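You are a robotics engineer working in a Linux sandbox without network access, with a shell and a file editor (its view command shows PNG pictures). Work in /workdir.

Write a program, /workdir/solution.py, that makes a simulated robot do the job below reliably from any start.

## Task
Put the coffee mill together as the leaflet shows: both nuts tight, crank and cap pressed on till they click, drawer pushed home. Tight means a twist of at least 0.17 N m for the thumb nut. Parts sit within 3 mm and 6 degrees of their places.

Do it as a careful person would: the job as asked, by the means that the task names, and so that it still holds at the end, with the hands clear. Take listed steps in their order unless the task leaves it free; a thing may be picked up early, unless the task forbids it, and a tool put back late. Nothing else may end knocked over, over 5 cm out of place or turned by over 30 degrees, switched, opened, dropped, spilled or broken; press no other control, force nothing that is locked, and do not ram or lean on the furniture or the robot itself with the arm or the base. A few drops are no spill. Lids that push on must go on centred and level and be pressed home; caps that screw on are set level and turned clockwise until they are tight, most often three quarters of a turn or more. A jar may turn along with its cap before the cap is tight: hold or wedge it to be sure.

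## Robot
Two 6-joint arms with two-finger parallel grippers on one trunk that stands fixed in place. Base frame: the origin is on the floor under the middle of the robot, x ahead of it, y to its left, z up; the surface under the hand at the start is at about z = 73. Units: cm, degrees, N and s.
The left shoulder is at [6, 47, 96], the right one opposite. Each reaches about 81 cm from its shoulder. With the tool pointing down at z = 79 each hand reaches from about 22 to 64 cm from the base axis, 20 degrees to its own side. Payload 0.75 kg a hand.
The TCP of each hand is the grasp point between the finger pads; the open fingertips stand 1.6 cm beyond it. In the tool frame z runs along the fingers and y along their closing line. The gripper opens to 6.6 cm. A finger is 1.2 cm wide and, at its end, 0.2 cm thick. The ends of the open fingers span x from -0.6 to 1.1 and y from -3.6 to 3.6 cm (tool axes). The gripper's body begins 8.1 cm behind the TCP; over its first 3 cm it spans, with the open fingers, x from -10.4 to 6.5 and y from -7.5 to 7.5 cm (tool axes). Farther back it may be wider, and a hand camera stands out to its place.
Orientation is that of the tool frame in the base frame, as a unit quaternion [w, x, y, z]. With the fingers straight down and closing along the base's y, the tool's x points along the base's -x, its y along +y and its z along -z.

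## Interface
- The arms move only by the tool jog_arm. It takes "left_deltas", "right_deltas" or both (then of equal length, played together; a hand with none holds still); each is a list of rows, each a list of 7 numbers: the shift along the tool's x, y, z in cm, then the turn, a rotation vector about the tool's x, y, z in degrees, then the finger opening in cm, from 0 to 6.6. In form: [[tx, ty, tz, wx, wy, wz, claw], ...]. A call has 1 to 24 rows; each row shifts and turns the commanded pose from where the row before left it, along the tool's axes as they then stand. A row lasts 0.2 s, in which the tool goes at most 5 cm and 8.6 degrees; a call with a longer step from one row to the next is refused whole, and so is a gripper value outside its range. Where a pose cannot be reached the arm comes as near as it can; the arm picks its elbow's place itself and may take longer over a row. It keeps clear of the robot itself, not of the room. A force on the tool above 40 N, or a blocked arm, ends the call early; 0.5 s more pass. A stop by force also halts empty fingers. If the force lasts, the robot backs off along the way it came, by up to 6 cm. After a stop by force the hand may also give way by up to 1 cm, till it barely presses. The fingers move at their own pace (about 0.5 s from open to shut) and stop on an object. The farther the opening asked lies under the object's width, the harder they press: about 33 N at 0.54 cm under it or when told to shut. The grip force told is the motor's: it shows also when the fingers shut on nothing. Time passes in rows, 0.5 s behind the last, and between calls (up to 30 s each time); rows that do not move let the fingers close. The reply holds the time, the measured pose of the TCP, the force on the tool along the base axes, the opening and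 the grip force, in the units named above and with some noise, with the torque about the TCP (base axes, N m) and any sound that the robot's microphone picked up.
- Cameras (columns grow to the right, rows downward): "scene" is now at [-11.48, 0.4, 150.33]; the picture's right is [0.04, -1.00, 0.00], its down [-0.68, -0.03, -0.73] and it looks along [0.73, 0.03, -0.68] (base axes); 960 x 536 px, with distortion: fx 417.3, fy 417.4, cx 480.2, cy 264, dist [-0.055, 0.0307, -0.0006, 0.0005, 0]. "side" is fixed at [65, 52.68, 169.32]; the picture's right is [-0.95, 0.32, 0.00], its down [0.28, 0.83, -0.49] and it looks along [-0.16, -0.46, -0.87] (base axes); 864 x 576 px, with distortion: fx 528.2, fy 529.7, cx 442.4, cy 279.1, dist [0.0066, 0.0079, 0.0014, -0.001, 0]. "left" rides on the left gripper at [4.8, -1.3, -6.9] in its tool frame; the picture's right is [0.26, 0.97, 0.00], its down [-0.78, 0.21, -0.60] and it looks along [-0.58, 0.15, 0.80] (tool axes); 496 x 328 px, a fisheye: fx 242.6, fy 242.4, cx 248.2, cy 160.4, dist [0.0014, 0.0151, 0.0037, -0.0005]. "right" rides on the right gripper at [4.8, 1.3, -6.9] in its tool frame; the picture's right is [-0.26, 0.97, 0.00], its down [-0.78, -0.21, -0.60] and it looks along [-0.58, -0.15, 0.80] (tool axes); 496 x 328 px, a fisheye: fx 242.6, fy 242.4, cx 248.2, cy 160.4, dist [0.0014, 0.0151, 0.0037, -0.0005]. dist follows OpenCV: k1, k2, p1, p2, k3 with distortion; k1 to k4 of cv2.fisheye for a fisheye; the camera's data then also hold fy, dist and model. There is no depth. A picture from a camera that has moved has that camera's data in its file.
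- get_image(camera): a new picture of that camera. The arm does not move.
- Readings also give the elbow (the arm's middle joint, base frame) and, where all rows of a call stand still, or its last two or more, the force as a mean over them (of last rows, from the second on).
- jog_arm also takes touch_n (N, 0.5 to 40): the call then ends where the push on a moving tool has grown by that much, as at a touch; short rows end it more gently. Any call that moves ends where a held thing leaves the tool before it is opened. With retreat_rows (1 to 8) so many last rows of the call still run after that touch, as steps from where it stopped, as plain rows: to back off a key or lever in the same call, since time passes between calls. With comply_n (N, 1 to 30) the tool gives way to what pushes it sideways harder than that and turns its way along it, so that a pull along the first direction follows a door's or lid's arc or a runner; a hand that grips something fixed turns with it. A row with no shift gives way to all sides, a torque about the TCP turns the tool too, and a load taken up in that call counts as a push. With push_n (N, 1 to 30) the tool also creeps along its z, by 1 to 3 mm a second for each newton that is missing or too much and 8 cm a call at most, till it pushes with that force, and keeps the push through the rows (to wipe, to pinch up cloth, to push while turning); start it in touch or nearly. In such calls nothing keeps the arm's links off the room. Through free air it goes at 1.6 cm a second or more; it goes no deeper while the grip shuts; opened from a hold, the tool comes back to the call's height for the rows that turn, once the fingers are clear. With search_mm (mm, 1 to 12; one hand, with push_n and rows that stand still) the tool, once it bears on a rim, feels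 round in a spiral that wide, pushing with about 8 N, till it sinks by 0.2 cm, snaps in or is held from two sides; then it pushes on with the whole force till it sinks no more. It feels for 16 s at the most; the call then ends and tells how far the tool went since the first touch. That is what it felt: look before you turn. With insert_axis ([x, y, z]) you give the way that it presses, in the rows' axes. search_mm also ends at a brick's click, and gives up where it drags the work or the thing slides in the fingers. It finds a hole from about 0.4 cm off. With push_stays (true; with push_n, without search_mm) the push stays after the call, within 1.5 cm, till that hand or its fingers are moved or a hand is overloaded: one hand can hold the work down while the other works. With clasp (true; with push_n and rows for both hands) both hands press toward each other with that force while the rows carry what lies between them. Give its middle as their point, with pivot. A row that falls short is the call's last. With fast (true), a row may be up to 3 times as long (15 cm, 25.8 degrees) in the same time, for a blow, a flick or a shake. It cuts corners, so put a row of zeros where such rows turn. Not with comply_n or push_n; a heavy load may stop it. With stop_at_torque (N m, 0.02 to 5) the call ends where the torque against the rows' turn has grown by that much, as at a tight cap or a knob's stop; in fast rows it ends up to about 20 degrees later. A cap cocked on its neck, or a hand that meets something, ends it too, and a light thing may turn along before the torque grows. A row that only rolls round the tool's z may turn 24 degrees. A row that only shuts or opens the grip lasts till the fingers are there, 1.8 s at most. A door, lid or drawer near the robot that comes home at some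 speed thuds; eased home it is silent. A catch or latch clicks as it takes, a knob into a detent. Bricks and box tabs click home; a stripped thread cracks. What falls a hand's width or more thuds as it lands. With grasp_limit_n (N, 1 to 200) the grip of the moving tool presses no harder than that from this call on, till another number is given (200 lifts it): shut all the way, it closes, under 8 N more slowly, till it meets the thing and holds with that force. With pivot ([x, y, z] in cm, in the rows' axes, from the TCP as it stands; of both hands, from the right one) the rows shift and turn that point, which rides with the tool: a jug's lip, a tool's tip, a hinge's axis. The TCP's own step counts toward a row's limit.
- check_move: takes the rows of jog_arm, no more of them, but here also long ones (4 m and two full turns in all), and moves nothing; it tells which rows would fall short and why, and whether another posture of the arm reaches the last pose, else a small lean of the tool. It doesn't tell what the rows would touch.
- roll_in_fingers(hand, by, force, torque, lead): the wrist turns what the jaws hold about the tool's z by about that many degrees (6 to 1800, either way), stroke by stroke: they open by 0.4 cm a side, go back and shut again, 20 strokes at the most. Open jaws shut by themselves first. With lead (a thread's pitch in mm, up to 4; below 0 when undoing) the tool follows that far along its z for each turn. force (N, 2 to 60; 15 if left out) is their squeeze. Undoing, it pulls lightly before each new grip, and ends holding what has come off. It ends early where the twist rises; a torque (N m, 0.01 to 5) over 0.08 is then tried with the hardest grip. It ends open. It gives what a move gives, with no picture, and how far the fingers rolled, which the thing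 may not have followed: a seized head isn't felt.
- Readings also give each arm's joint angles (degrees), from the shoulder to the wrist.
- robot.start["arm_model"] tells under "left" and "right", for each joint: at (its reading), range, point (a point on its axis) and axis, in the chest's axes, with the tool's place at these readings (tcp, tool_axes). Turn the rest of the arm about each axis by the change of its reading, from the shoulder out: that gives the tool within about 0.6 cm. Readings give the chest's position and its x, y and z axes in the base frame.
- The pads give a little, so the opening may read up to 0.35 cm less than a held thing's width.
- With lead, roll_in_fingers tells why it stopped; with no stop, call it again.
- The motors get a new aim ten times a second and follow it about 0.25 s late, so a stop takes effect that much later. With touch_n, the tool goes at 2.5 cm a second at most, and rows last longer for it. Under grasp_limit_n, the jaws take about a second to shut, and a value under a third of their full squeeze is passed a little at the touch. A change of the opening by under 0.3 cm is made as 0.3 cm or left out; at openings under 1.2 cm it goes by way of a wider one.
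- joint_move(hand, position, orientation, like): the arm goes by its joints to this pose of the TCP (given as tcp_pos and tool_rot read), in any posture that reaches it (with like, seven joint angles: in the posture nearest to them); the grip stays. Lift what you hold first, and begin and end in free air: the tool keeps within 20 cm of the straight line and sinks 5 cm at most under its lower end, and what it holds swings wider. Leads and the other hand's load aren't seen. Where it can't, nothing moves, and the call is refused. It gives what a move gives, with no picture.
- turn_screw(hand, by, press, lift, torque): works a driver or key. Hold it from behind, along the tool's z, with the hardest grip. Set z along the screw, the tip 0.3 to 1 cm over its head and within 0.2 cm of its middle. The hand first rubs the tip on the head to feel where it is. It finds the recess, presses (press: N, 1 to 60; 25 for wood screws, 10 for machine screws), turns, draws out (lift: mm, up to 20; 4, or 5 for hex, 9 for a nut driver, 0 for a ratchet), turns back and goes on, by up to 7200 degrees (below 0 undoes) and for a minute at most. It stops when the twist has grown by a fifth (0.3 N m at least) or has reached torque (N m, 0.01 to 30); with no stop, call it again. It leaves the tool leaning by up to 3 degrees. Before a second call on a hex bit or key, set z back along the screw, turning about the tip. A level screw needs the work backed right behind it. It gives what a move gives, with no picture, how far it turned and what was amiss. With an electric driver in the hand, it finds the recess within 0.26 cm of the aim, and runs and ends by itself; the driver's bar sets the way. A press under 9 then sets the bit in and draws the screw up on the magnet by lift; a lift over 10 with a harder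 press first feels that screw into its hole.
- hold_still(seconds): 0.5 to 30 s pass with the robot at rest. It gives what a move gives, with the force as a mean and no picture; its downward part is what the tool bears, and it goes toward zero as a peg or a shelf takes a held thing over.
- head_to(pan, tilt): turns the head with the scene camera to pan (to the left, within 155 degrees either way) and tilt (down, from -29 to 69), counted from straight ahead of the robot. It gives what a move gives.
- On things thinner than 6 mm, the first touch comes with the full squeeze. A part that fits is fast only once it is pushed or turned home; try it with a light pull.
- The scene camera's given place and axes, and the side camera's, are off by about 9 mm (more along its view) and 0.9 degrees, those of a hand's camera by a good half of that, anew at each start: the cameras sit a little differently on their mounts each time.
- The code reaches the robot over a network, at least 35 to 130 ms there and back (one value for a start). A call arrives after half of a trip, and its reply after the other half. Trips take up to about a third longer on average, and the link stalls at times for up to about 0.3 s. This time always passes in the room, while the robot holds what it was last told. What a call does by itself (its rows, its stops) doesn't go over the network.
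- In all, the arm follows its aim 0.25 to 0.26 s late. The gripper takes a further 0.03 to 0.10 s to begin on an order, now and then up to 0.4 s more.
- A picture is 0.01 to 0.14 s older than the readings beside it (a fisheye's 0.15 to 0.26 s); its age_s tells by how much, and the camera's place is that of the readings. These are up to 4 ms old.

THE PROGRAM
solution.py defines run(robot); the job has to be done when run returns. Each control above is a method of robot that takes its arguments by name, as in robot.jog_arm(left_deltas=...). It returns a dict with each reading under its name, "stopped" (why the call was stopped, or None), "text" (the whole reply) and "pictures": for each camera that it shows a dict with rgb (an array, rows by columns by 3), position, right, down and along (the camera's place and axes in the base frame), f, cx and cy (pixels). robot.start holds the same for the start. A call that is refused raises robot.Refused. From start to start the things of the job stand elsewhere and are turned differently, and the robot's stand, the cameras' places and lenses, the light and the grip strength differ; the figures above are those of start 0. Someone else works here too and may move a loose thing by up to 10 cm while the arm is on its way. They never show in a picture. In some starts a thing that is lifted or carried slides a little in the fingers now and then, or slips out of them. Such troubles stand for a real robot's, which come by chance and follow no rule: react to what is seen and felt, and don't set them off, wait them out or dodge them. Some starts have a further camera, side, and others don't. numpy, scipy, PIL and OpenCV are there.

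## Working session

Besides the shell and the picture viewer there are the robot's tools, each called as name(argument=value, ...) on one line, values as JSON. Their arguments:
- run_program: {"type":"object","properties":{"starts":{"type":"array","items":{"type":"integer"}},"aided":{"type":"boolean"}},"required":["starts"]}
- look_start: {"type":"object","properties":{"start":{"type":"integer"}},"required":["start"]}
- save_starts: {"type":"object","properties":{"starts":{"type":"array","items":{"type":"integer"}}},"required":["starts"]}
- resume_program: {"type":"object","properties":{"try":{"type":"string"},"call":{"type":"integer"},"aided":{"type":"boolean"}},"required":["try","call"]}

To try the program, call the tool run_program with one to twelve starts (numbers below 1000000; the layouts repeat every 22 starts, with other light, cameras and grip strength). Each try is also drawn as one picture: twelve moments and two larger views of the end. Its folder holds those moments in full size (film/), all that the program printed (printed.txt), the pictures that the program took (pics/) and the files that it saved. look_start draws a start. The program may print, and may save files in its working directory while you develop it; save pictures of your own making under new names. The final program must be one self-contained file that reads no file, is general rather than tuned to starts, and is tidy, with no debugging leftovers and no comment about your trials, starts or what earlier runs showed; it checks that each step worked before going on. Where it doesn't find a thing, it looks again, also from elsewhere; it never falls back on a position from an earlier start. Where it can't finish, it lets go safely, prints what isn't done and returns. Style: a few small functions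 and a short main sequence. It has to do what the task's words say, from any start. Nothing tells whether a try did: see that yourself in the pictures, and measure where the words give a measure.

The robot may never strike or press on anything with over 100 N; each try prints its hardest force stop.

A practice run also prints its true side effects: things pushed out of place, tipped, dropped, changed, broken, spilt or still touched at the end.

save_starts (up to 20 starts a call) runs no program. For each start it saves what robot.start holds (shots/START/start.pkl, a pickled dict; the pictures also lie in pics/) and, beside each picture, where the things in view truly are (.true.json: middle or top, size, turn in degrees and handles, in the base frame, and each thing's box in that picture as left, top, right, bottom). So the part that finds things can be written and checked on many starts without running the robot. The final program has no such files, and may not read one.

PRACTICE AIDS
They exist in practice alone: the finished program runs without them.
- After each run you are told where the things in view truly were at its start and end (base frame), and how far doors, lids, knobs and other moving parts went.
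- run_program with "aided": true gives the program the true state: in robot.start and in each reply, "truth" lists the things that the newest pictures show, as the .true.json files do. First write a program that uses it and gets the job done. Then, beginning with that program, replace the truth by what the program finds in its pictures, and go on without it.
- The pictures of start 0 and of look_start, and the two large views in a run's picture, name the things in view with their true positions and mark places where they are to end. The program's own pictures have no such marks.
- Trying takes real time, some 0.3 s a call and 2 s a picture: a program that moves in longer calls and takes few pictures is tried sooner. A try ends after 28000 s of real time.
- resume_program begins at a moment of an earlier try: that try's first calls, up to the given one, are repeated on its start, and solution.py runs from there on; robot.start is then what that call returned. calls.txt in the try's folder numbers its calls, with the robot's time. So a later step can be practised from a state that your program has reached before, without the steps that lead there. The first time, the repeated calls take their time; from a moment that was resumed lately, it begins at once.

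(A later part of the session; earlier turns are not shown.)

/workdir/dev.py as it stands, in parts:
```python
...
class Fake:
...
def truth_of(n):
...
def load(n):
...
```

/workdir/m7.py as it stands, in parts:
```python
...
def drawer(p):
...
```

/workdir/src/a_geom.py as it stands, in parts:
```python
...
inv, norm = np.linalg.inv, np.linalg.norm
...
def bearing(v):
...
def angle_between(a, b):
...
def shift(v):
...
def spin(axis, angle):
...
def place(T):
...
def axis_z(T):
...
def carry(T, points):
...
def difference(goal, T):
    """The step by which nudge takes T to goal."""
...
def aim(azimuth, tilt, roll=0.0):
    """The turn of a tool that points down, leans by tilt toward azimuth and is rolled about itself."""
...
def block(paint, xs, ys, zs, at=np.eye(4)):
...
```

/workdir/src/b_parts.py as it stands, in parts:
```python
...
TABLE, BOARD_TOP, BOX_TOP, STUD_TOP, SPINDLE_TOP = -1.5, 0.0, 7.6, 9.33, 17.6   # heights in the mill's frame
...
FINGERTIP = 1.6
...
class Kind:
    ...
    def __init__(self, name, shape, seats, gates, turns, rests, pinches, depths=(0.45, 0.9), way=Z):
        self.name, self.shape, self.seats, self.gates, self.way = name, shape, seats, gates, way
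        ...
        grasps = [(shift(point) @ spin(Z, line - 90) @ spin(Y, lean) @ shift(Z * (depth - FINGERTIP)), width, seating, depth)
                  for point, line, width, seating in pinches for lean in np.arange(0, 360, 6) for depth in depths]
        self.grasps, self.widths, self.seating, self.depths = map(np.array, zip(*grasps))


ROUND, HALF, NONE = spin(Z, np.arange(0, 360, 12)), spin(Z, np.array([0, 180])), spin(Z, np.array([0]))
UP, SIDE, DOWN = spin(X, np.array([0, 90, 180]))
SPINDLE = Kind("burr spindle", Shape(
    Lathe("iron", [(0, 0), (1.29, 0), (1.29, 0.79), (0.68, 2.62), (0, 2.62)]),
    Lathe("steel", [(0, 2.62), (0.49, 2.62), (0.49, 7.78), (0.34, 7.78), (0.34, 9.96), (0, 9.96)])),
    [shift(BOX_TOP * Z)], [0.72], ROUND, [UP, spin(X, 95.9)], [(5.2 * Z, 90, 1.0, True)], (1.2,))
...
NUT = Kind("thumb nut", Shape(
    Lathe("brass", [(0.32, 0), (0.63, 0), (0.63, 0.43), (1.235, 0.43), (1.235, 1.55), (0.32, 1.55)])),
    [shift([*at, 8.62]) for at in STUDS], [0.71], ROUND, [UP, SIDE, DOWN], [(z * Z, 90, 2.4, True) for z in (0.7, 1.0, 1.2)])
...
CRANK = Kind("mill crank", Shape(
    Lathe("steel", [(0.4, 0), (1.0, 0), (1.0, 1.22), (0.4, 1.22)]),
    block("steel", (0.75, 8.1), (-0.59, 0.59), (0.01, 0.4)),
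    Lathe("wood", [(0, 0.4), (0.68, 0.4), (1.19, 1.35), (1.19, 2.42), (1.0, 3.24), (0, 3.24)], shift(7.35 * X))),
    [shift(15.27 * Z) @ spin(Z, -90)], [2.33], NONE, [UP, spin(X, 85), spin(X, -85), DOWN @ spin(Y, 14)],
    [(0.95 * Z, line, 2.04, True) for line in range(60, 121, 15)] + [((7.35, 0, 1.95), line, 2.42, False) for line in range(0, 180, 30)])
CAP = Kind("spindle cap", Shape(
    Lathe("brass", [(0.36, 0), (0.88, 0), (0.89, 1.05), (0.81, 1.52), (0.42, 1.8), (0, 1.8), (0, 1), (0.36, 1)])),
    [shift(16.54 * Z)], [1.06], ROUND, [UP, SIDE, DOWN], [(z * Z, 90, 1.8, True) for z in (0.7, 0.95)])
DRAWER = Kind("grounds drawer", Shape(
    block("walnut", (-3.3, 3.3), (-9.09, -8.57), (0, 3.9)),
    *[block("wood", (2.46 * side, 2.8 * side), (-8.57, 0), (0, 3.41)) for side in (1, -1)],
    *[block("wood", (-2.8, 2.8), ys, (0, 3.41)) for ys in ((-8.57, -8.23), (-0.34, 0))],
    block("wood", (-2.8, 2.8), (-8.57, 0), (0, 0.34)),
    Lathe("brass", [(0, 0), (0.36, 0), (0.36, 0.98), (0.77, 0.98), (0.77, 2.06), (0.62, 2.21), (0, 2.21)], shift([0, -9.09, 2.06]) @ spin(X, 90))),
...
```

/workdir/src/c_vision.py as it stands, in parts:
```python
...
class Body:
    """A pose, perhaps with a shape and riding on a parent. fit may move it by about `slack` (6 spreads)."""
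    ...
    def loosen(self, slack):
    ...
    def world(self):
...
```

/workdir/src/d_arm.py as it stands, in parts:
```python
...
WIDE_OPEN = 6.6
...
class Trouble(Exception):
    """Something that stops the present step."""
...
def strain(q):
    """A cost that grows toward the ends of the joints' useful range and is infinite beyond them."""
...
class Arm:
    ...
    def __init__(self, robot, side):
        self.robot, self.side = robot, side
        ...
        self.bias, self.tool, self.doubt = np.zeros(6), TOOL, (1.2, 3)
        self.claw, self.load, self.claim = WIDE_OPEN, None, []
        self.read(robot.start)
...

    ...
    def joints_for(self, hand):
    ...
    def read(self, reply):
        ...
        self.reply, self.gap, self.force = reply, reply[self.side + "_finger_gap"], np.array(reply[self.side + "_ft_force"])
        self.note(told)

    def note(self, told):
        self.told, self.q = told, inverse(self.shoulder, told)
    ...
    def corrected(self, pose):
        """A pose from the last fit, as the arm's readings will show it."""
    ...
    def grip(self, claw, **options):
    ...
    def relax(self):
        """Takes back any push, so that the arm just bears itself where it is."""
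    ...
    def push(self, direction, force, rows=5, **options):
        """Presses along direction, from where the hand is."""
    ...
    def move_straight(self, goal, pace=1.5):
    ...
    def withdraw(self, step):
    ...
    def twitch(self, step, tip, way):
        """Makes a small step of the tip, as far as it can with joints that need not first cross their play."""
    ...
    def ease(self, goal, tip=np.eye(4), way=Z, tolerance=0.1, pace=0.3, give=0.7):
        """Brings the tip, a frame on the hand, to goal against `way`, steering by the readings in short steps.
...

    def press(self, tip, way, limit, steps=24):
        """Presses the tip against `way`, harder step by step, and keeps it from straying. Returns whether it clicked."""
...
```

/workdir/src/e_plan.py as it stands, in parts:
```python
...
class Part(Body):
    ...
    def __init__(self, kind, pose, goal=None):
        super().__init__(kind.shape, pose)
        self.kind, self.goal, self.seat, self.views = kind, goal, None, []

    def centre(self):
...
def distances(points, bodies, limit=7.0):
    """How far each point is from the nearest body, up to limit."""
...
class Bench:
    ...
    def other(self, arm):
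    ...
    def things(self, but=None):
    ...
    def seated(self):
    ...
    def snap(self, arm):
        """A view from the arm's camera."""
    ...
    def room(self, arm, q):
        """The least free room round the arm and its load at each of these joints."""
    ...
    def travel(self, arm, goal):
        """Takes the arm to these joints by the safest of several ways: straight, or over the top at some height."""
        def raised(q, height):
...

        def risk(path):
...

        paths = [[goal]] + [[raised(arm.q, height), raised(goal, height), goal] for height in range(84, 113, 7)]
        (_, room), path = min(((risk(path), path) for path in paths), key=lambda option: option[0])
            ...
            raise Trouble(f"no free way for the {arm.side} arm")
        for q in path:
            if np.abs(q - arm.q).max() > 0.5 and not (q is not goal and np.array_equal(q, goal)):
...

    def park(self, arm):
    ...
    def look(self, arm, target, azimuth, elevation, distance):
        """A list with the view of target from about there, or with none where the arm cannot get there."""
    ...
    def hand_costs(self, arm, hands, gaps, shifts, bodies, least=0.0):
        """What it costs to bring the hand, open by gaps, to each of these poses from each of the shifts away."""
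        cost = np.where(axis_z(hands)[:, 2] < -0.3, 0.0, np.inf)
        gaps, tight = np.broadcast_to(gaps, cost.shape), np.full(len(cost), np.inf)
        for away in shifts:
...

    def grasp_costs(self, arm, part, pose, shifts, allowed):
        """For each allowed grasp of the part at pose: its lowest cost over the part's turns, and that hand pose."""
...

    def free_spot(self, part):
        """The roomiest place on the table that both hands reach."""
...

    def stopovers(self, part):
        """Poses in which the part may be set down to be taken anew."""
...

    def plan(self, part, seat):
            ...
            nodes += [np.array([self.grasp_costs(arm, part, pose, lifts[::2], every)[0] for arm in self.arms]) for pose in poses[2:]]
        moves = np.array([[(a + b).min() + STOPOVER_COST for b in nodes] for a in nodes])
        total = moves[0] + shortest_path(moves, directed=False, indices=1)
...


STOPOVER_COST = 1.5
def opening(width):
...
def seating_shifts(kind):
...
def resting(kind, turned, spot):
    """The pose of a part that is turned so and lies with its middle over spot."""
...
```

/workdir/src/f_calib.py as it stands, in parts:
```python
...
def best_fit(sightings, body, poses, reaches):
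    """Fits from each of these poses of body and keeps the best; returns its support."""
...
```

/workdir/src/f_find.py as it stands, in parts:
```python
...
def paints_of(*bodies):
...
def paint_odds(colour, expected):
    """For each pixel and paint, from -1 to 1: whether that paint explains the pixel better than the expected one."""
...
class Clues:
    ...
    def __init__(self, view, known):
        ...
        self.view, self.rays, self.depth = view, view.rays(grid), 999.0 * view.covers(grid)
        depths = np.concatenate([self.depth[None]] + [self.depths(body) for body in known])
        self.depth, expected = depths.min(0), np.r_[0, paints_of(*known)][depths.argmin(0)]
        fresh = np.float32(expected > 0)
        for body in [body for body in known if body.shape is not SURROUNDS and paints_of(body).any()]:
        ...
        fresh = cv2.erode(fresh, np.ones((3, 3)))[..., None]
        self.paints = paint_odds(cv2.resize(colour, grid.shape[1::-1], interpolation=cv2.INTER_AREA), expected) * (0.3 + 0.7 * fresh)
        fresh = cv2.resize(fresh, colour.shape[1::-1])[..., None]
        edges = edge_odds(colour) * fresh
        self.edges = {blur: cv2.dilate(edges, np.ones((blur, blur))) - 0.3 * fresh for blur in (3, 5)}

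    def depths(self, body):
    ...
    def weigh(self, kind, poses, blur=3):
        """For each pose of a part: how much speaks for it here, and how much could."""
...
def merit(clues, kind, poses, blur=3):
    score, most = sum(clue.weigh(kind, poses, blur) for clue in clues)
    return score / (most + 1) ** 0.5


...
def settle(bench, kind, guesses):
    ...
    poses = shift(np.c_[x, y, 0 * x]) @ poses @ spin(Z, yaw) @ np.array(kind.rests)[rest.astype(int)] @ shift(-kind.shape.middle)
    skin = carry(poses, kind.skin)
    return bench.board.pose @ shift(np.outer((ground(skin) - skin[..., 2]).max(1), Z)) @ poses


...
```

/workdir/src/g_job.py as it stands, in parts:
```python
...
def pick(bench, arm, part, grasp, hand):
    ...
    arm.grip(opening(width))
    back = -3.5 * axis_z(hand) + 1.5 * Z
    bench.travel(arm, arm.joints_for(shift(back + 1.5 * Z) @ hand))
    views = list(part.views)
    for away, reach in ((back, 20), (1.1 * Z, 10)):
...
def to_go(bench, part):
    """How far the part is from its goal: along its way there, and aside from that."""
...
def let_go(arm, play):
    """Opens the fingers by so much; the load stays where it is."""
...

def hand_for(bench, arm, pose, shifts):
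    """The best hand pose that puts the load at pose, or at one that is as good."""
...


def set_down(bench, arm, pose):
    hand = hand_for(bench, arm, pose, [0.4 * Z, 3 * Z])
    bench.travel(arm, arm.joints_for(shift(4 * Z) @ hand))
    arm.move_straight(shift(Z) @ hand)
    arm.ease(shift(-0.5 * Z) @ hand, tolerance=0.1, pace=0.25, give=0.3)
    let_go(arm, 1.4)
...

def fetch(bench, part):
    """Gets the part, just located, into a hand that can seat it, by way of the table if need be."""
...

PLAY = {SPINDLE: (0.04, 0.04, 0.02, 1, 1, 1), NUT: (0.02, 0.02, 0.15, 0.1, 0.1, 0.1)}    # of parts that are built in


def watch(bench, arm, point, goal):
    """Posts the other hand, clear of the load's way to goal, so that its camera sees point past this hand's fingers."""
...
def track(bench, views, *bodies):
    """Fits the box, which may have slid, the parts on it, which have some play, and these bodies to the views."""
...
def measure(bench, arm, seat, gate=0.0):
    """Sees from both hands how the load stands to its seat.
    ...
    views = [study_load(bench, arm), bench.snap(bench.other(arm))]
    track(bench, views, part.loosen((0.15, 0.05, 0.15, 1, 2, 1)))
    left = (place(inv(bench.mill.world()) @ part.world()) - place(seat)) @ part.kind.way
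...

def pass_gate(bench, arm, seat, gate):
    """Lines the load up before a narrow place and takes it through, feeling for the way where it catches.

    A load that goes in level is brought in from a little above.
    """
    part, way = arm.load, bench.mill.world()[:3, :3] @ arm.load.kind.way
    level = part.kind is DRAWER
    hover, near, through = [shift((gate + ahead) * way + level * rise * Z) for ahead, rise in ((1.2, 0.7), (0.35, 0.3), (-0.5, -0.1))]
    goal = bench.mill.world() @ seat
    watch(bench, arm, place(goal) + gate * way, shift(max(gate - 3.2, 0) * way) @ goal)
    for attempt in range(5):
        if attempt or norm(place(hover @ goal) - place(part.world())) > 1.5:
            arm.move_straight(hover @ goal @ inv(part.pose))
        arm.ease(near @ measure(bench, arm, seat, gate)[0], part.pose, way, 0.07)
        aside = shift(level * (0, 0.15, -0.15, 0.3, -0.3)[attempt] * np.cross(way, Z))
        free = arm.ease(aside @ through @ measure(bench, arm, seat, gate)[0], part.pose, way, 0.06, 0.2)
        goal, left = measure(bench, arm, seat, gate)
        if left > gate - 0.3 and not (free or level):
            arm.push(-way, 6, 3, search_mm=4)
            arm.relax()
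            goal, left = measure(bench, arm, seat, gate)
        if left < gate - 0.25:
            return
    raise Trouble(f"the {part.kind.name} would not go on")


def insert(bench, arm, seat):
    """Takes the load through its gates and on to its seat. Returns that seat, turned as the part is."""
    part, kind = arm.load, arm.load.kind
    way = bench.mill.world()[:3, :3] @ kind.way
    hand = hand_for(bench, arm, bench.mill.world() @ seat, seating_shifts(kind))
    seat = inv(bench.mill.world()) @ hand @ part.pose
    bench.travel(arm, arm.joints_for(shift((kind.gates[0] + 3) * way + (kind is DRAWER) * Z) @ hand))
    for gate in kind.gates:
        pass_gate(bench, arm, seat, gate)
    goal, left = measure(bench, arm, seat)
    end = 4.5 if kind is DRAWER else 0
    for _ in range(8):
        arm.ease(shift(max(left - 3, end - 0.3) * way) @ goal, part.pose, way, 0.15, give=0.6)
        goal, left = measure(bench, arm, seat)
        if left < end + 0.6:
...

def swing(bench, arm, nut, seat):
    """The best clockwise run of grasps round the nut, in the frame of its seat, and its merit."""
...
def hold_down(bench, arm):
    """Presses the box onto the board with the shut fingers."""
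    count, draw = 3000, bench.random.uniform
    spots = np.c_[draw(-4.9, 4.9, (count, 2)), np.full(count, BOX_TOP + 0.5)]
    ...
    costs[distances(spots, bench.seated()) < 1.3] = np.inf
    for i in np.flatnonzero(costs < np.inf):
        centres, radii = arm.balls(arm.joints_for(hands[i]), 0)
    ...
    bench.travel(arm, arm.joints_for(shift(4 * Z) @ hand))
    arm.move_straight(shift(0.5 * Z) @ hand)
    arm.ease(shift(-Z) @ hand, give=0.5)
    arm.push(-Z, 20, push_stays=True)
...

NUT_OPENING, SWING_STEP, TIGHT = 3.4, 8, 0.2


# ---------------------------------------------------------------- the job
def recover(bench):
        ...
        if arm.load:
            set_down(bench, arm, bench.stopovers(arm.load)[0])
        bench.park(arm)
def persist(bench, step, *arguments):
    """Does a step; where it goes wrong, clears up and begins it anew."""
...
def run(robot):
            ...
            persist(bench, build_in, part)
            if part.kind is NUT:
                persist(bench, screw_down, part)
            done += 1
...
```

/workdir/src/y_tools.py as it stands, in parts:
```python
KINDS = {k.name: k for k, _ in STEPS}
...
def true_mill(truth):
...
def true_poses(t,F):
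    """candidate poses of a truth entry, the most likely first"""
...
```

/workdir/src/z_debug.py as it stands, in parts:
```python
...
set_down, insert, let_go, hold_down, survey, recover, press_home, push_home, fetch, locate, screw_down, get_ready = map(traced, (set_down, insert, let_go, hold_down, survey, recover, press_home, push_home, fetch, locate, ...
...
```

```bash
cd /workdir; python3 - <<'E'
import re
def sub(f,a,b,n=1):
    s=open(f).read();assert s.count(a)>=1,(f,a);open(f,'w').write(s.replace(a,b) if n==0 else s.replace(a,b,n))
f='src/f_find.py'
sub(f,'''        depths = np.concatenate([self.depth[None]] + [self.depths(body) for body in known])
        self.depth, expected = depths.min(0), np.r_[0, paints_of(*known)][depths.argmin(0)]
''','''        expected = np.zeros(self.depth.shape, int)
        for body in known:
            for paint, depth in zip(paints_of(body), self.depths(body)):
                self.depth, expected = np.minimum(depth, self.depth), np.where(depth < self.depth, paint, expected)
''')
sub(f,'''        self.paints = paint_odds(cv2.resize(colour, grid.shape[1::-1], interpolation=cv2.INTER_AREA), expected) * (0.3 + 0.7 * fresh)
''','''        paints = paint_odds(cv2.resize(colour, grid.shape[1::-1], interpolation=cv2.INTER_AREA), expected)
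        self.paints = np.float16(paints * (0.3 + 0.7 * fresh))
''')
sub(f,'''{blur: cv2.dilate(edges, np.ones((blur, blur))) - 0.3 * fresh for''','''{blur: np.float16(cv2.dilate(edges, np.ones((blur, blur))) - 0.3 * fresh) for''')
sub(f,'''    score, most = sum(clue.weigh(kind, poses, blur) for clue in clues)
    return score''','''    batches = np.array_split(poses, len(poses) // 1000 + 1)
    score, most = np.hstack([sum(clue.weigh(kind, batch, blur) for clue in clues) for batch in batches])
    return score''')
sub(f,'''    skin = carry(poses, kind.skin)
''','''    skin = carry(np.float32(poses), np.float32(kind.skin))
''')
f='src/b_parts.py'
sub(f,'''    *[block("wood", (-2.8, 2.8), ys, (0, 3.41)) for ys in ((-8.57, -8.23), (-0.34, 0))],
    block("wood", (-2.8, 2.8), (-8.57, 0), (0, 0.34)),''','''    *[block("wood", (-2.46, 2.46), ys, (0, 3.41)) for ys in ((-8.57, -8.23), (-0.34, 0))],
    block("wood", (-2.46, 2.46), (-8.23, -0.34), (0, 0.34)),''')
sub(f,'[shift(15.27 * Z) @ spin(Z, -90)], [2.33]','[shift(15.38 * Z) @ spin(Z, -90)], [2.22]')
sub(f,'[shift(16.54 * Z)], [1.06]','[shift(16.6 * Z)], [1.0]')
E
python3 t_mem.py | head -4
```

```text
import 98
load 292 65
gather 9 now 77 peak 95 rss 392 5.3s
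place now 79 peak 134 rss 441 29.5sTraceback (most recent call last):
  File "/workdir/t_mem.py", line 10, in <module>
    b.plan(p,b.mill.world()@p.goal);show('plan '+p.kind.name)
    ~~~~~~^^^^^^^^^^^^^^^^^^^^^^^^^
  File "/workdir/src/e_plan.py", line 205, in plan
    raise Trouble(f"no way to take the {kind.name}")
dev.Trouble: no way to take the mill crank
```

```bash
cd /workdir; cat > ed.py <<'E'
def sub(f,a,b,n=1):
    f='/workdir/src/'+f;s=open(f).read();assert s.count(a)>=1,(f,a);open(f,'w').write(s.replace(a,b) if n==0 else s.replace(a,b,n))
def cut(f,a,z,b):
    "replaces from a up to (not including) z"
    f='/workdir/src/'+f;s=open(f).read();i=s.index(a);j=s.index(z,i+1) if z else len(s);open(f,'w').write(s[:i]+b+s[j:])
E
python3 - <<'E'
from ed import *
f='d_arm.py'
sub(f,'self.claw, self.load, self.claim = WIDE_OPEN, None, []','self.claw, self.load, self.claim, self.clicked = WIDE_OPEN, None, [], False')
sub(f,'''        self.note(told)

    def note''','''        self.clicked |= any(sound in reply.get("text", "") for sound in ("snap", "click"))
        self.note(told)

    def note''')
cut(f,'    def press(self',None,'''    def press(self, tip, way, limit):
        """Presses the tip against `way`, harder step by step, and keeps it from straying, until something clicks."""
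        goal = self.hand.anchor @ tip
        for _ in range(30):
            error = difference(goal, self.hand.anchor @ tip)
            stopped = self.twitch(np.r_[error[:3] - (error[:3] @ way + 0.35) * way, error[3:]], tip, way)
            if self.clicked or stopped or self.force @ way > limit:
                break
        self.relax()
''')
f='b_parts.py'
sub(f,'for lean in np.arange(0, 360, 6) for depth in depths]','for depth in depths for lean in LEANS]')
sub(f,'ROUND, HALF, NONE =','LEANS = np.arange(0, 360, 6)\nROUND, HALF, NONE =')
f='e_plan.py'
sub(f,'''self.kind, self.goal, self.seat, self.views = kind, goal, None, []''','''self.kind, self.goal, self.seat, self.views, self.tried = kind, goal, None, [], []''')
cut(f,'        paths = [[goal]] +','        for q in path:','''        least = min(0, self.room(arm, arm.q[None])[0] - 0.1)
        direct = [[goal]] + [[raised(arm.q, height), raised(goal, height), goal] for height in range(84, 113, 7)]
        asides = arm.joints_for(shift(self.random.normal(0, 6, (40, 3))) @ arm.hand.anchor)
        detours = ([q, raised(q, 98), raised(goal, 98), goal] for q in asides if strain(q) < np.inf)
        for paths in (direct, detours):
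            (_, room), path = min(((risk(path), path) for path in paths), key=lambda option: option[0], default=((0, -9), []))
            if room >= least:
                break
        else:
            raise Trouble(f"no free way for the {arm.side} arm")
''')
sub(f,'''the safest of several ways: straight, or over the top at some height."""''','''the safest of several ways: straight, over the top, or first aside."""''')
sub(f,'''        cost = np.where(axis_z(hands)[:, 2] < -0.3, 0.0, np.inf)
''','''        tilt = angle_between(axis_z(hands), -Z)
        cost = np.where(tilt < 82, 0.15 * np.maximum(tilt - 62, 0), np.inf)
''')
cut(f,'    def grasp_costs','    def free_spot','''    def grasp_costs(self, arm, part, pose, shifts, allowed=True, shunned=()):
        """For each grasp of the part at pose: its lowest cost over the part's turns, and that hand pose.

        A grasp costs more if it would not do with the part tipped a little in the fingers, or is like a shunned one.
        """
        kind = part.kind
        hands, allowed = pose @ kind.turns[:, None] @ kind.grasps, np.broadcast_to(allowed, len(kind.grasps))
        cost = np.full(hands.shape[:2], np.inf)
        cost[:, allowed] = self.hand_costs(
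            arm, hands[:, allowed].reshape(-1, 4, 4), np.tile(opening(kind.widths[allowed]), len(hands)), shifts,
            self.things(but=part) + self.furniture + [Body(kind.shape, pose)]).reshape(len(hands), -1)
        for hand in shunned:
            cost += 1.5 * (norm(difference(hand, hands) * [9, 9, 9, 1, 1, 1], axis=-1) < 30)
        best = cost.min(0).reshape(-1, len(LEANS))
        tipped = np.clip(np.max([np.roll(best, steps, 1) for steps in (-2, 2)], 0), best, best + 5)
        return (0.65 * best + 0.35 * tipped).ravel() + 0.15 / kind.depths, hands[cost.argmin(0), np.arange(len(kind.grasps))]

''')
cut(f,'    def stopovers','        moves = np.array','''    def stopovers(self, part, rests):
        """Poses in which the part, lying in one of these ways, may be set down to be taken anew."""
        kind, spot = part.kind, self.free_spot(part)
        return [resting(kind, spin(Z, yaw) @ rest, spot) for rest in rests
                for yaw in range(0, 1 if len(kind.turns) > 2 and abs(rest[2, 2]) > 0.9 else 360, 30)]

    def plan(self, part, seat):
        """The first move of the cheapest chain that takes the part to its seat: arm, grasp, hand pose, next pose."""
        kind, lifts = part.kind, np.outer([0, 1.2, 4], Z)
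        taken = [self.grasp_costs(arm, part, part.world(), lifts, shunned=part.tried) for arm in self.arms]
        nodes = [np.array([cost for cost, _ in taken]),
                 np.array([self.grasp_costs(arm, part, seat, seating_shifts(kind), kind.seating)[0] for arm in self.arms])]
        poses = [part.world(), seat]
        if (nodes[0] + nodes[1]).min() > STOPOVER_COST + 1.5:
            poses += self.stopovers(part, [rest for rest in kind.rests if rest[2, 2] > max(-0.5, axis_z(part.world())[2] - 0.6)])
            nodes += [np.array([self.grasp_costs(arm, part, pose, lifts[::2])[0] for arm in self.arms]) for pose in poses[2:]]
''')
f='g_job.py'
sub(f,'''    back = -3.5 * axis_z(hand) + 1.5 * Z
    bench.travel(arm, arm.joints_for(shift(back + 1.5 * Z) @ hand))
''','''    backs = np.outer([-3.5, -2, 0], axis_z(hand)) + np.outer([1.5, 2.5, 3], Z)
    q = arm.joints_for(shift(backs + 1.5 * Z) @ hand)
    choice = np.argmax(np.minimum(bench.room(arm, q), 0.8) - (strain(q) > 1.5))
    back = backs[choice]
    bench.travel(arm, q[choice])
    part.tried.append(hand)
''')
cut(f,'def hand_for','def fetch','''def hand_for(bench, arm, poses, shifts, extra=0.0):
    """The best hand pose that puts the load at one of the poses, or at one that is as good; each may cost extra."""
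    part = arm.load
    hands = (np.reshape(poses, (-1, 1, 4, 4)) @ part.kind.turns @ inv(part.pose)).reshape(-1, 4, 4)
    costs = bench.hand_costs(arm, hands, opening(arm.width), shifts, bench.things(but=part) + bench.furniture, -0.3)
    if costs.min() == np.inf:
        raise Trouble(f"the {part.kind.name} sits badly in the fingers")
    return hands[(costs.reshape(-1, len(part.kind.turns)).T + extra).T.argmin()]


def set_down(bench, arm, poses):
    """Lays the load on the table in one of the poses; where the hand needs that, a little tipped."""
    kind, tips = arm.load.kind, np.array([0, 7, -7, 14, -14, 24, -24])
    options = [resting(kind, spin(axis, tip) @ pose, np.r_[carry(pose, kind.shape.middle)[:2], place(bench.board.pose)[2] + TABLE])
               for pose in poses for axis in (X, Y) for tip in tips]
    hand = hand_for(bench, arm, options, [0.4 * Z, 4 * Z], np.tile(0.25 * np.abs(tips), 2 * len(poses)))
    bench.travel(arm, arm.joints_for(shift(4 * Z) @ hand))
    arm.move_straight(shift(Z) @ hand)
    arm.ease(shift(-0.5 * Z) @ hand, tolerance=0.1, pace=0.25, give=0.3)
    let_go(arm, 1.4)
    arm.withdraw(4 * Z)


''')
sub(f,'set_down(bench, arm, pose)\n        locate','set_down(bench, arm, [pose])\n        locate')
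sub(f,'''PLAY = {SPINDLE: (0.04, 0.04, 0.02, 1, 1, 1), NUT: (0.02, 0.02, 0.15, 0.1, 0.1, 0.1)}    # of parts that are built in
''','''PLAY = {SPINDLE: (0.04, 0.04, 0.02, 1, 1, 1), NUT: (0.02, 0.02, 0.15, 0.1, 0.1, 0.1),    # of parts that are built in
        CRANK: (0.12, 2), CAP: (0.12, 1)}
''')
sub(f,'part.loosen((0.15, 0.05, 0.15, 1, 2, 1)))','part.loosen((0.3, 4) if part.kind is DRAWER else (0.15, 0.05, 0.15, 1, 2, 1)))')
cut(f,'def pass_gate','def swing','''def pass_gate(bench, arm, seat, gate):
    """Lines the load up over a narrow place and takes it through, feeling for the way where it catches."""
    part, goal = arm.load, bench.mill.world() @ seat
    hover, near, through = [shift((gate + above) * Z) for above in (1.2, 0.35, -0.5)]
    watch(bench, arm, place(goal) + gate * Z, shift(max(gate - 3.2, 0) * Z) @ goal)
    for attempt in range(5):
        if attempt or norm(place(hover @ goal) - place(part.world())) > 1.5:
            arm.move_straight(hover @ goal @ inv(part.pose))
        arm.ease(near @ measure(bench, arm, seat, gate)[0], part.pose, Z, 0.07)
        free = arm.ease(through @ measure(bench, arm, seat, gate)[0], part.pose, Z, 0.06, 0.2)
        goal, left = measure(bench, arm, seat, gate)
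        if left > gate - 0.3 and not free:
            arm.push(-Z, 6, 3, search_mm=4)
            arm.relax()
            goal, left = measure(bench, arm, seat, gate)
        if left < gate - 0.25:
            return
    raise Trouble(f"the {part.kind.name} would not go on")


def slot_in(bench, arm, seat, gate):
    """Takes the drawer into its opening corner first: slewed, it goes on till it touches, aside to the jamb, and in."""
    part, goal, side = arm.load, bench.mill.world() @ seat, np.sign(arm.shoulder[1])
    way, across = np.array([DRAWER.way, side * Y]) @ bench.mill.world()[:3, :3].T
    hover, near, touch = [shift((gate + out) * way + 0.45 * across + up * Z) for out, up in ((1.5, 0.7), (0.65, 0.25), (-0.2, -0.1))]
    slew = spin(Z, 6 * side)
    watch(bench, arm, place(goal) + gate * way, shift((gate - 4) * way) @ goal)
    for _ in range(4):
        arm.move_straight(hover @ goal @ slew @ inv(part.pose))
        arm.ease(near @ measure(bench, arm, seat)[0] @ slew, part.pose, way, 0.08)
        arm.ease(touch @ measure(bench, arm, seat)[0] @ slew, part.pose, way, 0.1, 0.2, 0.3)
        arm.ease(shift(-across - 0.1 * way) @ arm.hand.anchor @ part.pose, part.pose, across, 0.3, 0.2, 0.3)
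        arm.ease(shift(-way) @ arm.hand.anchor @ part.pose, part.pose, way, 0.2, 0.25, 0.5)
        goal, left = measure(bench, arm, seat)
        if left < gate - 0.4:
            return
    raise Trouble("the drawer would not go in")


def insert(bench, arm):
    """Takes the load through its gates and on to its seat; the drawer goes half way in."""
    part, kind = arm.load, arm.load.kind
    enter, rise, end = (slot_in, 1, 4.2) if kind is DRAWER else (pass_gate, 0, 0)
    way = bench.mill.world()[:3, :3] @ kind.way
    hand = hand_for(bench, arm, bench.mill.world() @ part.goal, seating_shifts(kind))
    seat = inv(bench.mill.world()) @ hand @ part.pose
    bench.travel(arm, arm.joints_for(shift((kind.gates[0] + 3) * way + rise * Z) @ hand))
    for gate in kind.gates:
        enter(bench, arm, seat, gate)
    goal, left = measure(bench, arm, seat)
    for _ in range(8):
        arm.ease(shift(max(left - 3, end - 0.3) * way) @ goal, part.pose, way, 0.15, give=0.6)
        goal, left = measure(bench, arm, seat)
        if left < end + 0.6:
            return
    raise Trouble(f"the {kind.name} stuck on its way to its place")


def sits(bench, part, views):
    """Whether the views show the part in its place, or ready to be screwed or pressed home."""
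    track(bench, views, part.loosen((0.2, 2)))
    miss = difference(inv(bench.mill.world()) @ part.pose @ part.kind.turns, part.goal)
    miss = miss[norm(miss[:, 3:], axis=1).argmin()]
    return part.support > 0.25 and norm(miss[:3]) < (0.5 if part.kind in FINISH else 0.3) and norm(miss[3:5]) < 7


def build_in(bench, part):
    """Fetches the part, puts it in its place and makes sure that it sits."""
    kind = part.kind
    locate(bench, part)
    if norm(to_go(bench, part)) > 0.5 or not sits(bench, part, part.views):
        arm = fetch(bench, part)
        arm.clicked = bench.other(arm).clicked = False
        insert(bench, arm)
        let_go(arm, 1.4)
        arm.withdraw(4 * bench.mill.world()[:3, :3] @ kind.way)
        if kind is DRAWER:
            return
        if not sits(bench, part, [bench.snap(hand) for hand in bench.arms]):
            raise Trouble(f"the {kind.name} does not sit in its place")
    part.pose, part.parent, part.seat = part.goal, bench.mill, part.goal


# ---------------------------------------------------------------- pushing, pressing and screwing parts home


def drawer_gap(bench, drawer):
    """Looks at the drawer from both sides and tells how far it stands out."""
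    front = carry(bench.mill.world(), np.array([-8.5, 0, 3]))
    views = []
    for arm in bench.arms:
        arm.grip(WIDE_OPEN)
        views += bench.look(arm, front, -60 * np.sign(arm.shoulder[1]), 40, 19)
    track(bench, views)
    poses = bench.mill.world() @ shift(np.outer(np.arange(0, 6, 0.4), DRAWER.way)) @ drawer.goal
    if best_fit([(view, drawer.loosen((2, 0.1, 0.1, 0.3, 0.5, 0.5))) for view in views], drawer, poses, (6, 4, 3)) < 0.25:
        raise Trouble("the drawer was not made out")
    return to_go(bench, drawer)[0]


def push_home(bench, drawer):
    """Pushes the drawer against its stop by its front, with the fingers to either side of the knob."""
    for _ in range(3):
        left = drawer_gap(bench, drawer)
        if left < 0.2:
            return
        way, hands = bench.mill.world()[:3, :3] @ DRAWER.way, bench.mill.world() @ drawer.goal @ DRAWER.grasps[DRAWER.seating]
        shifts, bodies = np.outer([-0.8, left + 3], way), bench.things(but=drawer) + bench.furniture
        costs = np.array([bench.hand_costs(arm, hands, 2.6, shifts, bodies) for arm in bench.arms])
        side, grasp = np.unravel_index(costs.argmin(), costs.shape)
        arm, hand = bench.arms[side], hands[grasp]
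        bench.park(bench.other(arm))
        arm.grip(2.6)
        bench.travel(arm, arm.joints_for(shift((left + 3) * way + 2 * Z) @ hand))
        arm.move_straight(shift((left + 2) * way) @ hand)
        arm.ease(shift(-1.8 * way) @ hand, way=way, tolerance=0.2, give=0.6)
        arm.relax()
        arm.withdraw(4 * way + Z)
    raise Trouble("the drawer did not go home")


def bearing_poses(bench, arm, spots, azimuths, gap):
    """Hand poses in which the fingertips' lower corner bears on these spots; that corner; and their costs."""
    tilts = bench.random.uniform(15, 60, len(spots))
    corners = spin(Z, bench.random.choice([0, 180], len(spots))) @ shift([0.5, 0, FINGERTIP])
    hands = shift(spots) @ aim(azimuths, tilts) @ inv(corners)
    return hands, corners, bench.hand_costs(arm, hands, gap, [0.4 * Z, 4 * Z], bench.things() + bench.furniture) + 0.02 * tilts


def press_home(bench, part):
    """Presses the cap, or the crank to either side of the spindle, with the fingertips until it clicks."""
    gap, top = (1.2, 1.22 * Z) if part.kind is CRANK else (0, 1.8 * Z)
    if any(arm.clicked for arm in bench.arms):
        return
    spots = np.tile(carry(part.world(), top), (300, 1))
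    options = [(arm, *bearing_poses(bench, arm, spots, bench.random.uniform(-40, 40, 300), gap)) for arm in bench.arms]
    arm, hands, corners, costs = min(options, key=lambda option: option[3].min())
    hand, corner = hands[costs.argmin()], corners[costs.argmin()]
    bench.park(bench.other(arm))
    arm.grip(3)
    bench.travel(arm, arm.joints_for(shift(4 * Z) @ hand))
    arm.move_straight(shift(2 * Z) @ hand)
    track(bench, [bench.snap(arm)])
    goal = shift(place(arm.corrected(part.world() @ shift(top))) - spots[0]) @ hand @ corner
    arm.ease(shift(0.8 * Z) @ goal, corner, tolerance=0.08)
    arm.grip(gap)
    arm.ease(shift(-0.6 * Z) @ goal, corner, tolerance=0.08, pace=0.2, give=0.4)
    arm.press(corner, Z, 34)
    arm.withdraw(4 * Z)
    if not arm.clicked:
        raise Trouble(f"the {part.kind.name} did not click")


''')
cut(f,'''    count, draw = 3000, bench.random.uniform''','''    for i in np.flatnonzero(costs < np.inf):''','''    spots = carry(bench.mill.world(), np.c_[bench.random.uniform(-4.9, 4.9, (4000, 2)), np.full(4000, BOX_TOP)])
    spots = spots[distances(spots + 0.5 * Z, bench.seated()) > 1.3]
    azimuths = bearing(spots - arm.shoulder) + bench.random.uniform(-50, 50, len(spots))
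    hands, _, costs = bearing_poses(bench, arm, spots, azimuths, 0)
''')
sub(f,'''    arm.move_straight(shift(0.5 * Z) @ hand)
    arm.ease(shift(-Z) @ hand, give=0.5)''','''    arm.move_straight(shift(Z) @ hand)
    arm.ease(shift(-0.8 * Z) @ hand, give=0.5)''')
sub(f,'''NUT_OPENING, SWING_STEP, TIGHT = 3.4, 8, 0.2
''','''NUT_OPENING, SWING_STEP, TIGHT = 3.4, 8, 0.2
FINISH = {NUT: screw_down, CRANK: press_home, CAP: press_home, DRAWER: push_home}
''')
sub(f,'set_down(bench, arm, bench.stopovers(arm.load)[0])','set_down(bench, arm, bench.stopovers(arm.load, [rest for rest in arm.load.kind.rests if rest[2, 2] > -0.5]))')
sub(f,'''            if part.kind is NUT:
                persist(bench, screw_down, part)''','''            if part.kind in FINISH:
                persist(bench, FINISH[part.kind], part)''')
E
cat > t_plan.py <<'E'
from dev import *
def one(n):
    B=Bench(Fake(n));tr=truth_of(n);F=B.board.pose=true_mill(tr);G=pickle.load(open(f'data/gt{n}.pkl','rb'))
    left=[t for t in tr if t['name'] in KINDS]
    for p in B.parts:
        t=[t for t in left if t['name']==p.kind.name]
        if t: p.pose=true_poses(t[0],F)[0];left.remove(t[0])
        else: p.pose=shift([0,0,-99])
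    out=[];t0=time.time()
    for p in B.parts:
        kind=p.kind
        if p.pose[2,3]<0: out.append(kind.name+' missing');p.pose,p.parent,p.seat=p.goal,B.mill,p.goal;continue
        seat=F@p.goal;s=kind.name.split()[1][:4]+':'
        for k in range(5):
            try:arm,g,hand,to=B.plan(p,seat)
            except Trouble as e:s+='FAIL';break
            c1=B.grasp_costs(arm,p,p.pose,np.outer([0,1.2,4],Z))[0][g];c2,h2=B.grasp_costs(arm,p,to,seating_shifts(kind) if to is seat else np.outer([0,4],Z))
            s+='%s%.0f%s%.0f(%.1f,%.1f)'%(arm.side[0].upper(),angle_between(axis_z(hand),-Z),'^' if hand[2,0]>0 else 'v',angle_between(axis_z(h2[g]),-Z),c1,c2[g]);p.pose=to
            if to is seat:break
        p.pose,p.parent,p.seat=p.goal,B.mill,p.goal;out.append(s)
    return '%d %.0fs '%(n,time.time()-t0)+' '.join(out)
if __name__=='__main__':
    from multiprocessing import Pool
    with Pool(2) as P:
        for r in P.imap(one,[int(a) for a in sys.argv[1:]] or range(22)): print(r,flush=True)
E
time python3 t_plan.py
```

```text
0 17s spin:L48v48(1.0,0.7) ring:L26v48(1.0,0.8) hopp:R54v54(1.0,1.2) nut:R48v48(0.8,1.0) nut:R48^48(2.7,0.9) lid:R48v48(0.7,0.8) coll:R48v48(2.6,1.0) cran:L25v23(1.6,1.1)R31^54(1.0,2.5)L36v36(1.8,2.9) cap:FAIL draw:L24^24(0.8,1.2)
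1 10s spin:L54v54(0.9,1.0) ring:L54v54(1.6,1.3) hopp:R48v48(0.8,0.7) nut:R48v48(0.8,0.7) nut:R48v48(0.7,0.8) lid:R30v60(1.4,1.4) coll:R6^48(0.9,0.9) cran:L40^48(3.0,1.2)R24^24(1.0,3.5) cap:R42v42(0.9,0.9) draw:L22v0(2.6,0.8)R24^24(0.7,1.1)
2 8s spin:L48v48(0.7,0.7) ring:L48v48(2.5,0.8) hopp:R54v54(0.9,1.2) nut:R48v48(0.8,1.0) nut:R48v48(0.9,1.2) lid:R48v48(2.6,0.8) coll:R48v48(0.9,1.0) cran:L36v36(2.0,2.9) cap:R48v48(1.2,1.0) draw:L18^6(0.7,0.7)L24^24(0.7,1.2)
3 11s spin:L54v54(1.0,3.3) ring:R48v48(1.6,0.7) hopp:R48v48(0.7,0.7) nut:R30^30(0.7,0.8) nut:R42v42(0.9,0.8) lid:R16v42(0.7,0.7) coll:R42v42(1.3,0.9) cran:L17v17(0.9,0.9)L43^42(2.8,2.0)R42^42(3.4,1.0) cap:R36v36(0.8,0.9) draw:R24^24(0.9,1.1)
4 11s spin:L48v48(0.7,0.7) ring:L48v48(2.9,0.8) hopp:R54v54(0.9,1.2) nut:R48v48(0.7,1.0) nut:R48v48(0.7,1.3) lid:R48v48(2.6,0.8) coll:R48v48(0.9,1.0) cran:L37^48(1.1,2.9)R36^36(3.1,3.7) cap:R48v48(0.9,1.0) draw:L18^24(0.7,1.2)
5 11s spin:L48v48(0.6,0.7) ring:L11v48(0.8,0.8) hopp:R30^54(0.7,1.0) nut:L48v48(0.9,0.7) nut:R48v48(0.7,1.3) lid:R48v48(0.7,0.8) coll:R48v48(1.0,1.0) cran:L37^48(1.0,1.2)L24v24(0.7,0.7)L48v48(2.7,1.0) cap:R48v48(3.0,1.0) draw:L24^24(0.7,1.2)
6 9s spin:L48v48(0.7,0.7) ring:L48v48(0.8,0.8) hopp:R54v54(0.9,1.2) nut:R48v48(1.4,1.1) nut:R42v42(1.0,2.7) lid:R48v48(0.7,0.8) coll:R27v48(1.0,1.0) cran:L48v48(2.6,1.0) cap:R48v48(0.9,1.0) draw:L0v0(0.8,0.8)L24^24(0.7,1.2)
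7 14s spin:L54v54(0.9,1.0) ring:L48v48(1.3,2.7) hopp:R48v48(0.8,0.7) nut:R42v42(1.1,0.8) nut:L42^48(3.5,2.9)R42v48(1.1,0.9) lid:R29v60(1.1,1.2) coll:R42v42(0.9,0.9) cran:L17v17(0.9,1.0)R31^54(1.0,2.5)R30^30(4.1,3.0) cap:R48v48(0.9,0.9) draw:L15^0(1.3,0.8)R24^24(0.7,1.1)
8 10s spin:L48v48(0.7,0.7) ring:L17v48(0.9,0.8) hopp:R54v54(0.9,1.2) nut:R8v48(0.8,1.0) nut:R48v42(2.6,2.8)R36v54(1.0,1.2) lid:R48v48(2.8,0.8) coll:R48v48(1.0,1.0) cran:L35v48(0.9,2.5) cap:R48v48(0.9,1.0) draw:R24^24(0.8,2.6)
9 10s spin:L54v54(0.9,1.0) ring:L42v42(1.0,3.1) hopp:R48v48(0.8,0.7) nut:R42v42(0.7,0.8) nut:R48v48(0.7,0.8) lid:R48v48(0.7,0.7) coll:R42v42(0.9,0.9) cran:L26^60(2.6,3.5)R24^24(1.1,3.5) cap:R42v42(1.1,0.9) draw:L6v6(0.7,0.7)R24^24(0.7,1.1)
10 15s spin:L48v48(0.6,0.7) ring:L48v48(0.9,0.8) hopp:R52^54(2.6,1.0) nut:R48v48(0.7,1.0) nut:R35v72(3.7,4.2) lid:R48v48(0.7,0.8) coll:R30^66(1.4,2.1) cran:L31^54(1.3,2.9)L24v24(0.8,0.7)L42v42(1.1,2.7) cap:R48v48(0.9,1.0) draw:L14v0(0.7,0.8)L24^24(0.7,1.2)
11 10s spin:L54v54(0.9,1.0) ring:L54v54(1.6,1.3) hopp:R48v48(0.8,0.7) nut:R48v48(0.7,0.7) nut:R42v42(0.9,1.0) lid:R48v48(0.8,0.7) coll:R42v42(0.9,0.9) cran:L37^48(2.6,1.1)R24^24(1.3,3.5) cap:R42v42(1.0,0.9) draw:R24^24(0.9,1.1)
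12 11s spin:L48v48(0.6,0.7) ring:L48v48(2.6,0.8) hopp:R54v54(0.9,1.1) nut:R42v42(1.0,2.0) nut:R48v48(0.9,1.2) lid:R48v48(2.8,0.8) coll:R48v48(1.0,1.0) cran:L25^60(3.9,3.5)L24v24(0.8,0.7)L48v48(2.8,1.0) cap:R48v48(0.9,1.0) draw:L39^30(3.2,2.8)
13 12s spin:L54v54(0.9,1.0) ring:L42v42(1.0,3.1) hopp:R48v48(0.7,0.8) nut:R7v48(0.7,0.7) nut:R48v48(0.7,0.8) lid:R42v42(0.9,0.7) coll:R7^42(0.9,0.9) cran:L29v29(1.4,1.4)R31^54(1.0,2.6)L48v48(2.7,2.8) cap:FAIL draw:R18^18(1.1,2.5)
14 12s spin:L48v48(0.6,0.7) ring:L48v48(0.9,0.8) hopp:R54v54(1.0,1.2) nut:L42v42(0.8,0.7) nut:R48v48(0.9,1.2) lid:R21v48(0.7,0.8) coll:R48v48(0.9,1.0) cran:L5v5(0.9,0.9)R31^54(1.0,2.6)L48v48(2.7,1.0) cap:R48v48(0.9,1.0) draw:L33^24(0.7,1.2)
15 16s spin:L54v54(0.9,1.0) ring:L54v54(1.6,1.3) hopp:R48v48(0.7,0.7) nut:R48v42(6.5,2.8)L42v48(1.1,0.9) nut:R48v48(0.7,0.8) lid:R31v60(1.1,1.2) coll:R42v42(0.9,0.9) cran:L11v11(1.0,1.0)L37^48(2.9,1.2)R24^24(1.1,3.5) cap:R42v42(1.0,0.9) draw:L18^18(0.7,0.8)L6v6(0.7,0.7)R24^24(0.7,1.1)
16 13s spin:L48v48(0.7,0.7) ring:L48v48(0.9,0.8) hopp:R54v54(0.9,1.2) nut:L18^24(0.9,1.0) nut:R48v48(0.7,1.3) lid:R48v48(2.4,0.8) coll:R48v48(2.6,1.0) cran:L5v5(0.9,0.9)R31^54(1.0,2.6)L48v48(2.7,1.0) cap:R48v48(0.9,1.0) draw:L24^24(0.9,1.2)
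17 11s spin:L48v48(0.7,0.7) ring:L48v48(0.9,0.8) hopp:R54v54(0.9,1.1) nut:L42v42(0.8,0.7) nut:R48v48(1.1,1.2) lid:R48v48(3.0,0.8) coll:R48v48(0.9,1.0) cran:L25^60(2.6,3.3)L24v24(0.7,0.7)L48v48(2.7,1.0) cap:R48v48(0.9,1.0) draw:L24^24(1.2,1.2)
18 11s spin:L48v48(1.2,0.7) ring:L48v48(1.5,0.9) hopp:R54v54(0.9,1.2) nut:R48v48(0.7,1.0) nut:R48v48(0.8,1.3) lid:R48v48(2.5,0.8) coll:R48v48(0.9,1.0) cran:L5v5(0.8,0.9)R31^54(1.0,2.6)L48v48(2.7,1.0) cap:R48v48(1.0,1.0) draw:L24^24(0.7,1.2)
19 14s spin:L48v48(1.0,0.7) ring:L48v48(0.9,0.8) hopp:R54v54(0.9,1.2) nut:L42v42(0.8,0.7) nut:R36v54(4.5,1.2) lid:R48v48(0.7,0.8) coll:R48v48(0.9,1.0) cran:L16v11(1.4,0.9)R31^54(1.0,2.6)L48v48(2.7,1.0) cap:R48v48(3.0,1.0) draw:L6^6(0.7,0.7)L24^24(0.7,1.2)
20 11s spin:L54v54(0.9,3.3) ring:L54v54(1.9,3.3) hopp:R48v48(0.7,0.8) nut:R36v36(0.8,0.7) nut:R48v48(0.7,0.7) lid:R36v36(0.7,0.7) coll:R36v36(0.9,0.9) cran:L37^48(1.2,3.0)R24^24(0.9,2.8) cap:R42v42(2.1,0.9) draw:R18^18(1.6,2.4)
21 11s spin:L36v36(0.7,0.6)R42v42(0.6,0.7) ring:R48v48(0.9,0.7) hopp:R36v36(0.7,0.7) nut:R36v36(0.7,0.7) nut:R48v48(0.8,0.7) lid:R11^42(0.7,0.7) coll:R25v60(3.1,1.4) cran:L31^54(0.9,2.7)R24^24(1.0,2.8) cap:R42v42(0.9,0.9) draw:L6v6(0.7,0.7)R24^24(0.7,1.1)
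real	2m15.292s
user	4m6.794s
sys	0m10.261s
```

```bash
cd /workdir; cat > t_cap.py <<'E'
from dev import *
for n in (0,13):
    B=Bench(Fake(n));tr=truth_of(n);F=B.board.pose=true_mill(tr)
    left=[t for t in tr if t['name'] in KINDS]
    for p in B.parts:
        t=[t for t in left if t['name']==p.kind.name];p.pose=true_poses(t[0],F)[0];left.remove(t[0])
        print(p.kind.name,carry(inv(F),p.centre()).round(1),t[0]['tilt'],t[0]['yaw'],end=' | ')
    print(place(F));cap=B.parts[8]
    for k in range(9):
        for lifts in ([0,1.2,4],[0,1.2]):
            r=[B.grasp_costs(a,cap,cap.pose,np.outer(lifts,Z)) for a in B.arms]
            print(k,['%.1f t%.0f az%.0f %s'%(c.min(),angle_between(axis_z(h[c.argmin()]),-Z),bearing(axis_z(h[c.argmin()])),'^' if h[c.argmin()][2,0]>0 else 'v') for c,h in r],end='  ')
        print();p=B.parts[k];p.pose,p.parent,p.seat=p.goal,B.mill,p.goal
E
python3 t_cap.py
```

```text
burr spindle [9.7 9.7 5. ] 0 -70.0 | burr ring [-14.8  -2.7   0.4] 38 144.0 | bean hopper [  3.8 -13.    2.7] 0 -173.0 | thumb nut [ -6.8 -14.2   0.8] 0 -56.0 | thumb nut [ -3.3 -26.2   0.8] 0 2.0 | hopper lid [-13.7 -27.3   0.9] 0 -149.0 | setting collar [ -4.8 -38.   -0.9] 180 -27.0 | mill crank [ 3.  35.4  0.3] 85 25.0 | spindle cap [  7.8 -36.1  -0.6] 90 179.0 | grounds drawer [-10.8  13.3   1.9] 0 -93.0 | [55.5  0.5 74.5]
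0 ['inf t90 az-16 v', 'inf t90 az-16 v']  0 ['inf t90 az-16 v', 'inf t90 az-16 v']  
1 ['inf t90 az-16 v', 'inf t90 az-16 v']  1 ['inf t90 az-16 v', 'inf t90 az-16 v']  
2 ['inf t90 az-16 v', 'inf t90 az-16 v']  2 ['inf t90 az-16 v', 'inf t90 az-16 v']  
3 ['inf t90 az-16 v', 'inf t90 az-16 v']  3 ['inf t90 az-16 v', 'inf t90 az-16 v']  
4 ['inf t90 az-16 v', 'inf t90 az-16 v']  4 ['inf t90 az-16 v', 'inf t90 az-16 v']  
5 ['inf t90 az-16 v', 'inf t90 az-16 v']  5 ['inf t90 az-16 v', 'inf t90 az-16 v']  
6 ['inf t90 az-16 v', 'inf t90 az-16 v']  6 ['inf t90 az-16 v', 'inf t90 az-16 v']  
7 ['inf t90 az-16 v', 'inf t90 az-16 v']  7 ['inf t90 az-16 v', 'inf t90 az-16 v']  
8 ['inf t90 az-16 v', 'inf t90 az-16 v']  8 ['inf t90 az-16 v', 'inf t90 az-16 v']  
burr spindle [ 6.9 33.1  5. ] 0 -67.0 | burr ring [-5.5 21.5  0.8] 0 -90.0 | bean hopper [  8.5 -30.7   2.7] 0 -144.0 | thumb nut [ -7.7 -36.1  -0.5] 41 -111.0 | thumb nut [-13.4   2.6   0.8] 0 48.0 | hopper lid [ -4.3 -27.2   0.9] 0 -178.0 | setting collar [-14.8  -3.4   0. ] 46 -140.0 | mill crank [ 7.4 19.1  1.1] 85 92.0 | spindle cap [ 9.3 -2.4  0.9] 0 -26.0 | grounds drawer [ -5.4 -14.6   1.9] 0 49.0 | [55.5 -4.5 74.5]
0 ['inf t180 az0 v', 'inf t180 az0 v']  0 ['inf t180 az0 v', 'inf t180 az0 v']  
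1 ['inf t180 az0 v', 'inf t180 az0 v']  1 ['inf t180 az0 v', 'inf t180 az0 v']  
2 ['inf t180 az0 v', 'inf t180 az0 v']  2 ['inf t180 az0 v', 'inf t180 az0 v']  
3 ['inf t180 az0 v', 'inf t180 az0 v']  3 ['inf t180 az0 v', 'inf t180 az0 v']  
4 ['inf t180 az0 v', 'inf t180 az0 v']  4 ['inf t180 az0 v', 'inf t180 az0 v']  
5 ['inf t180 az0 v', 'inf t180 az0 v']  5 ['inf t180 az0 v', 'inf t180 az0 v']  
6 ['inf t180 az0 v', 'inf t180 az0 v']  6 ['inf t180 az0 v', 'inf t180 az0 v']  
7 ['inf t180 az0 v', 'inf t180 az0 v']  7 ['inf t180 az0 v', 'inf t180 az0 v']  
8 ['inf t180 az0 v', 'inf t180 az0 v']  8 ['inf t180 az0 v', 'inf t180 az0 v']  
```

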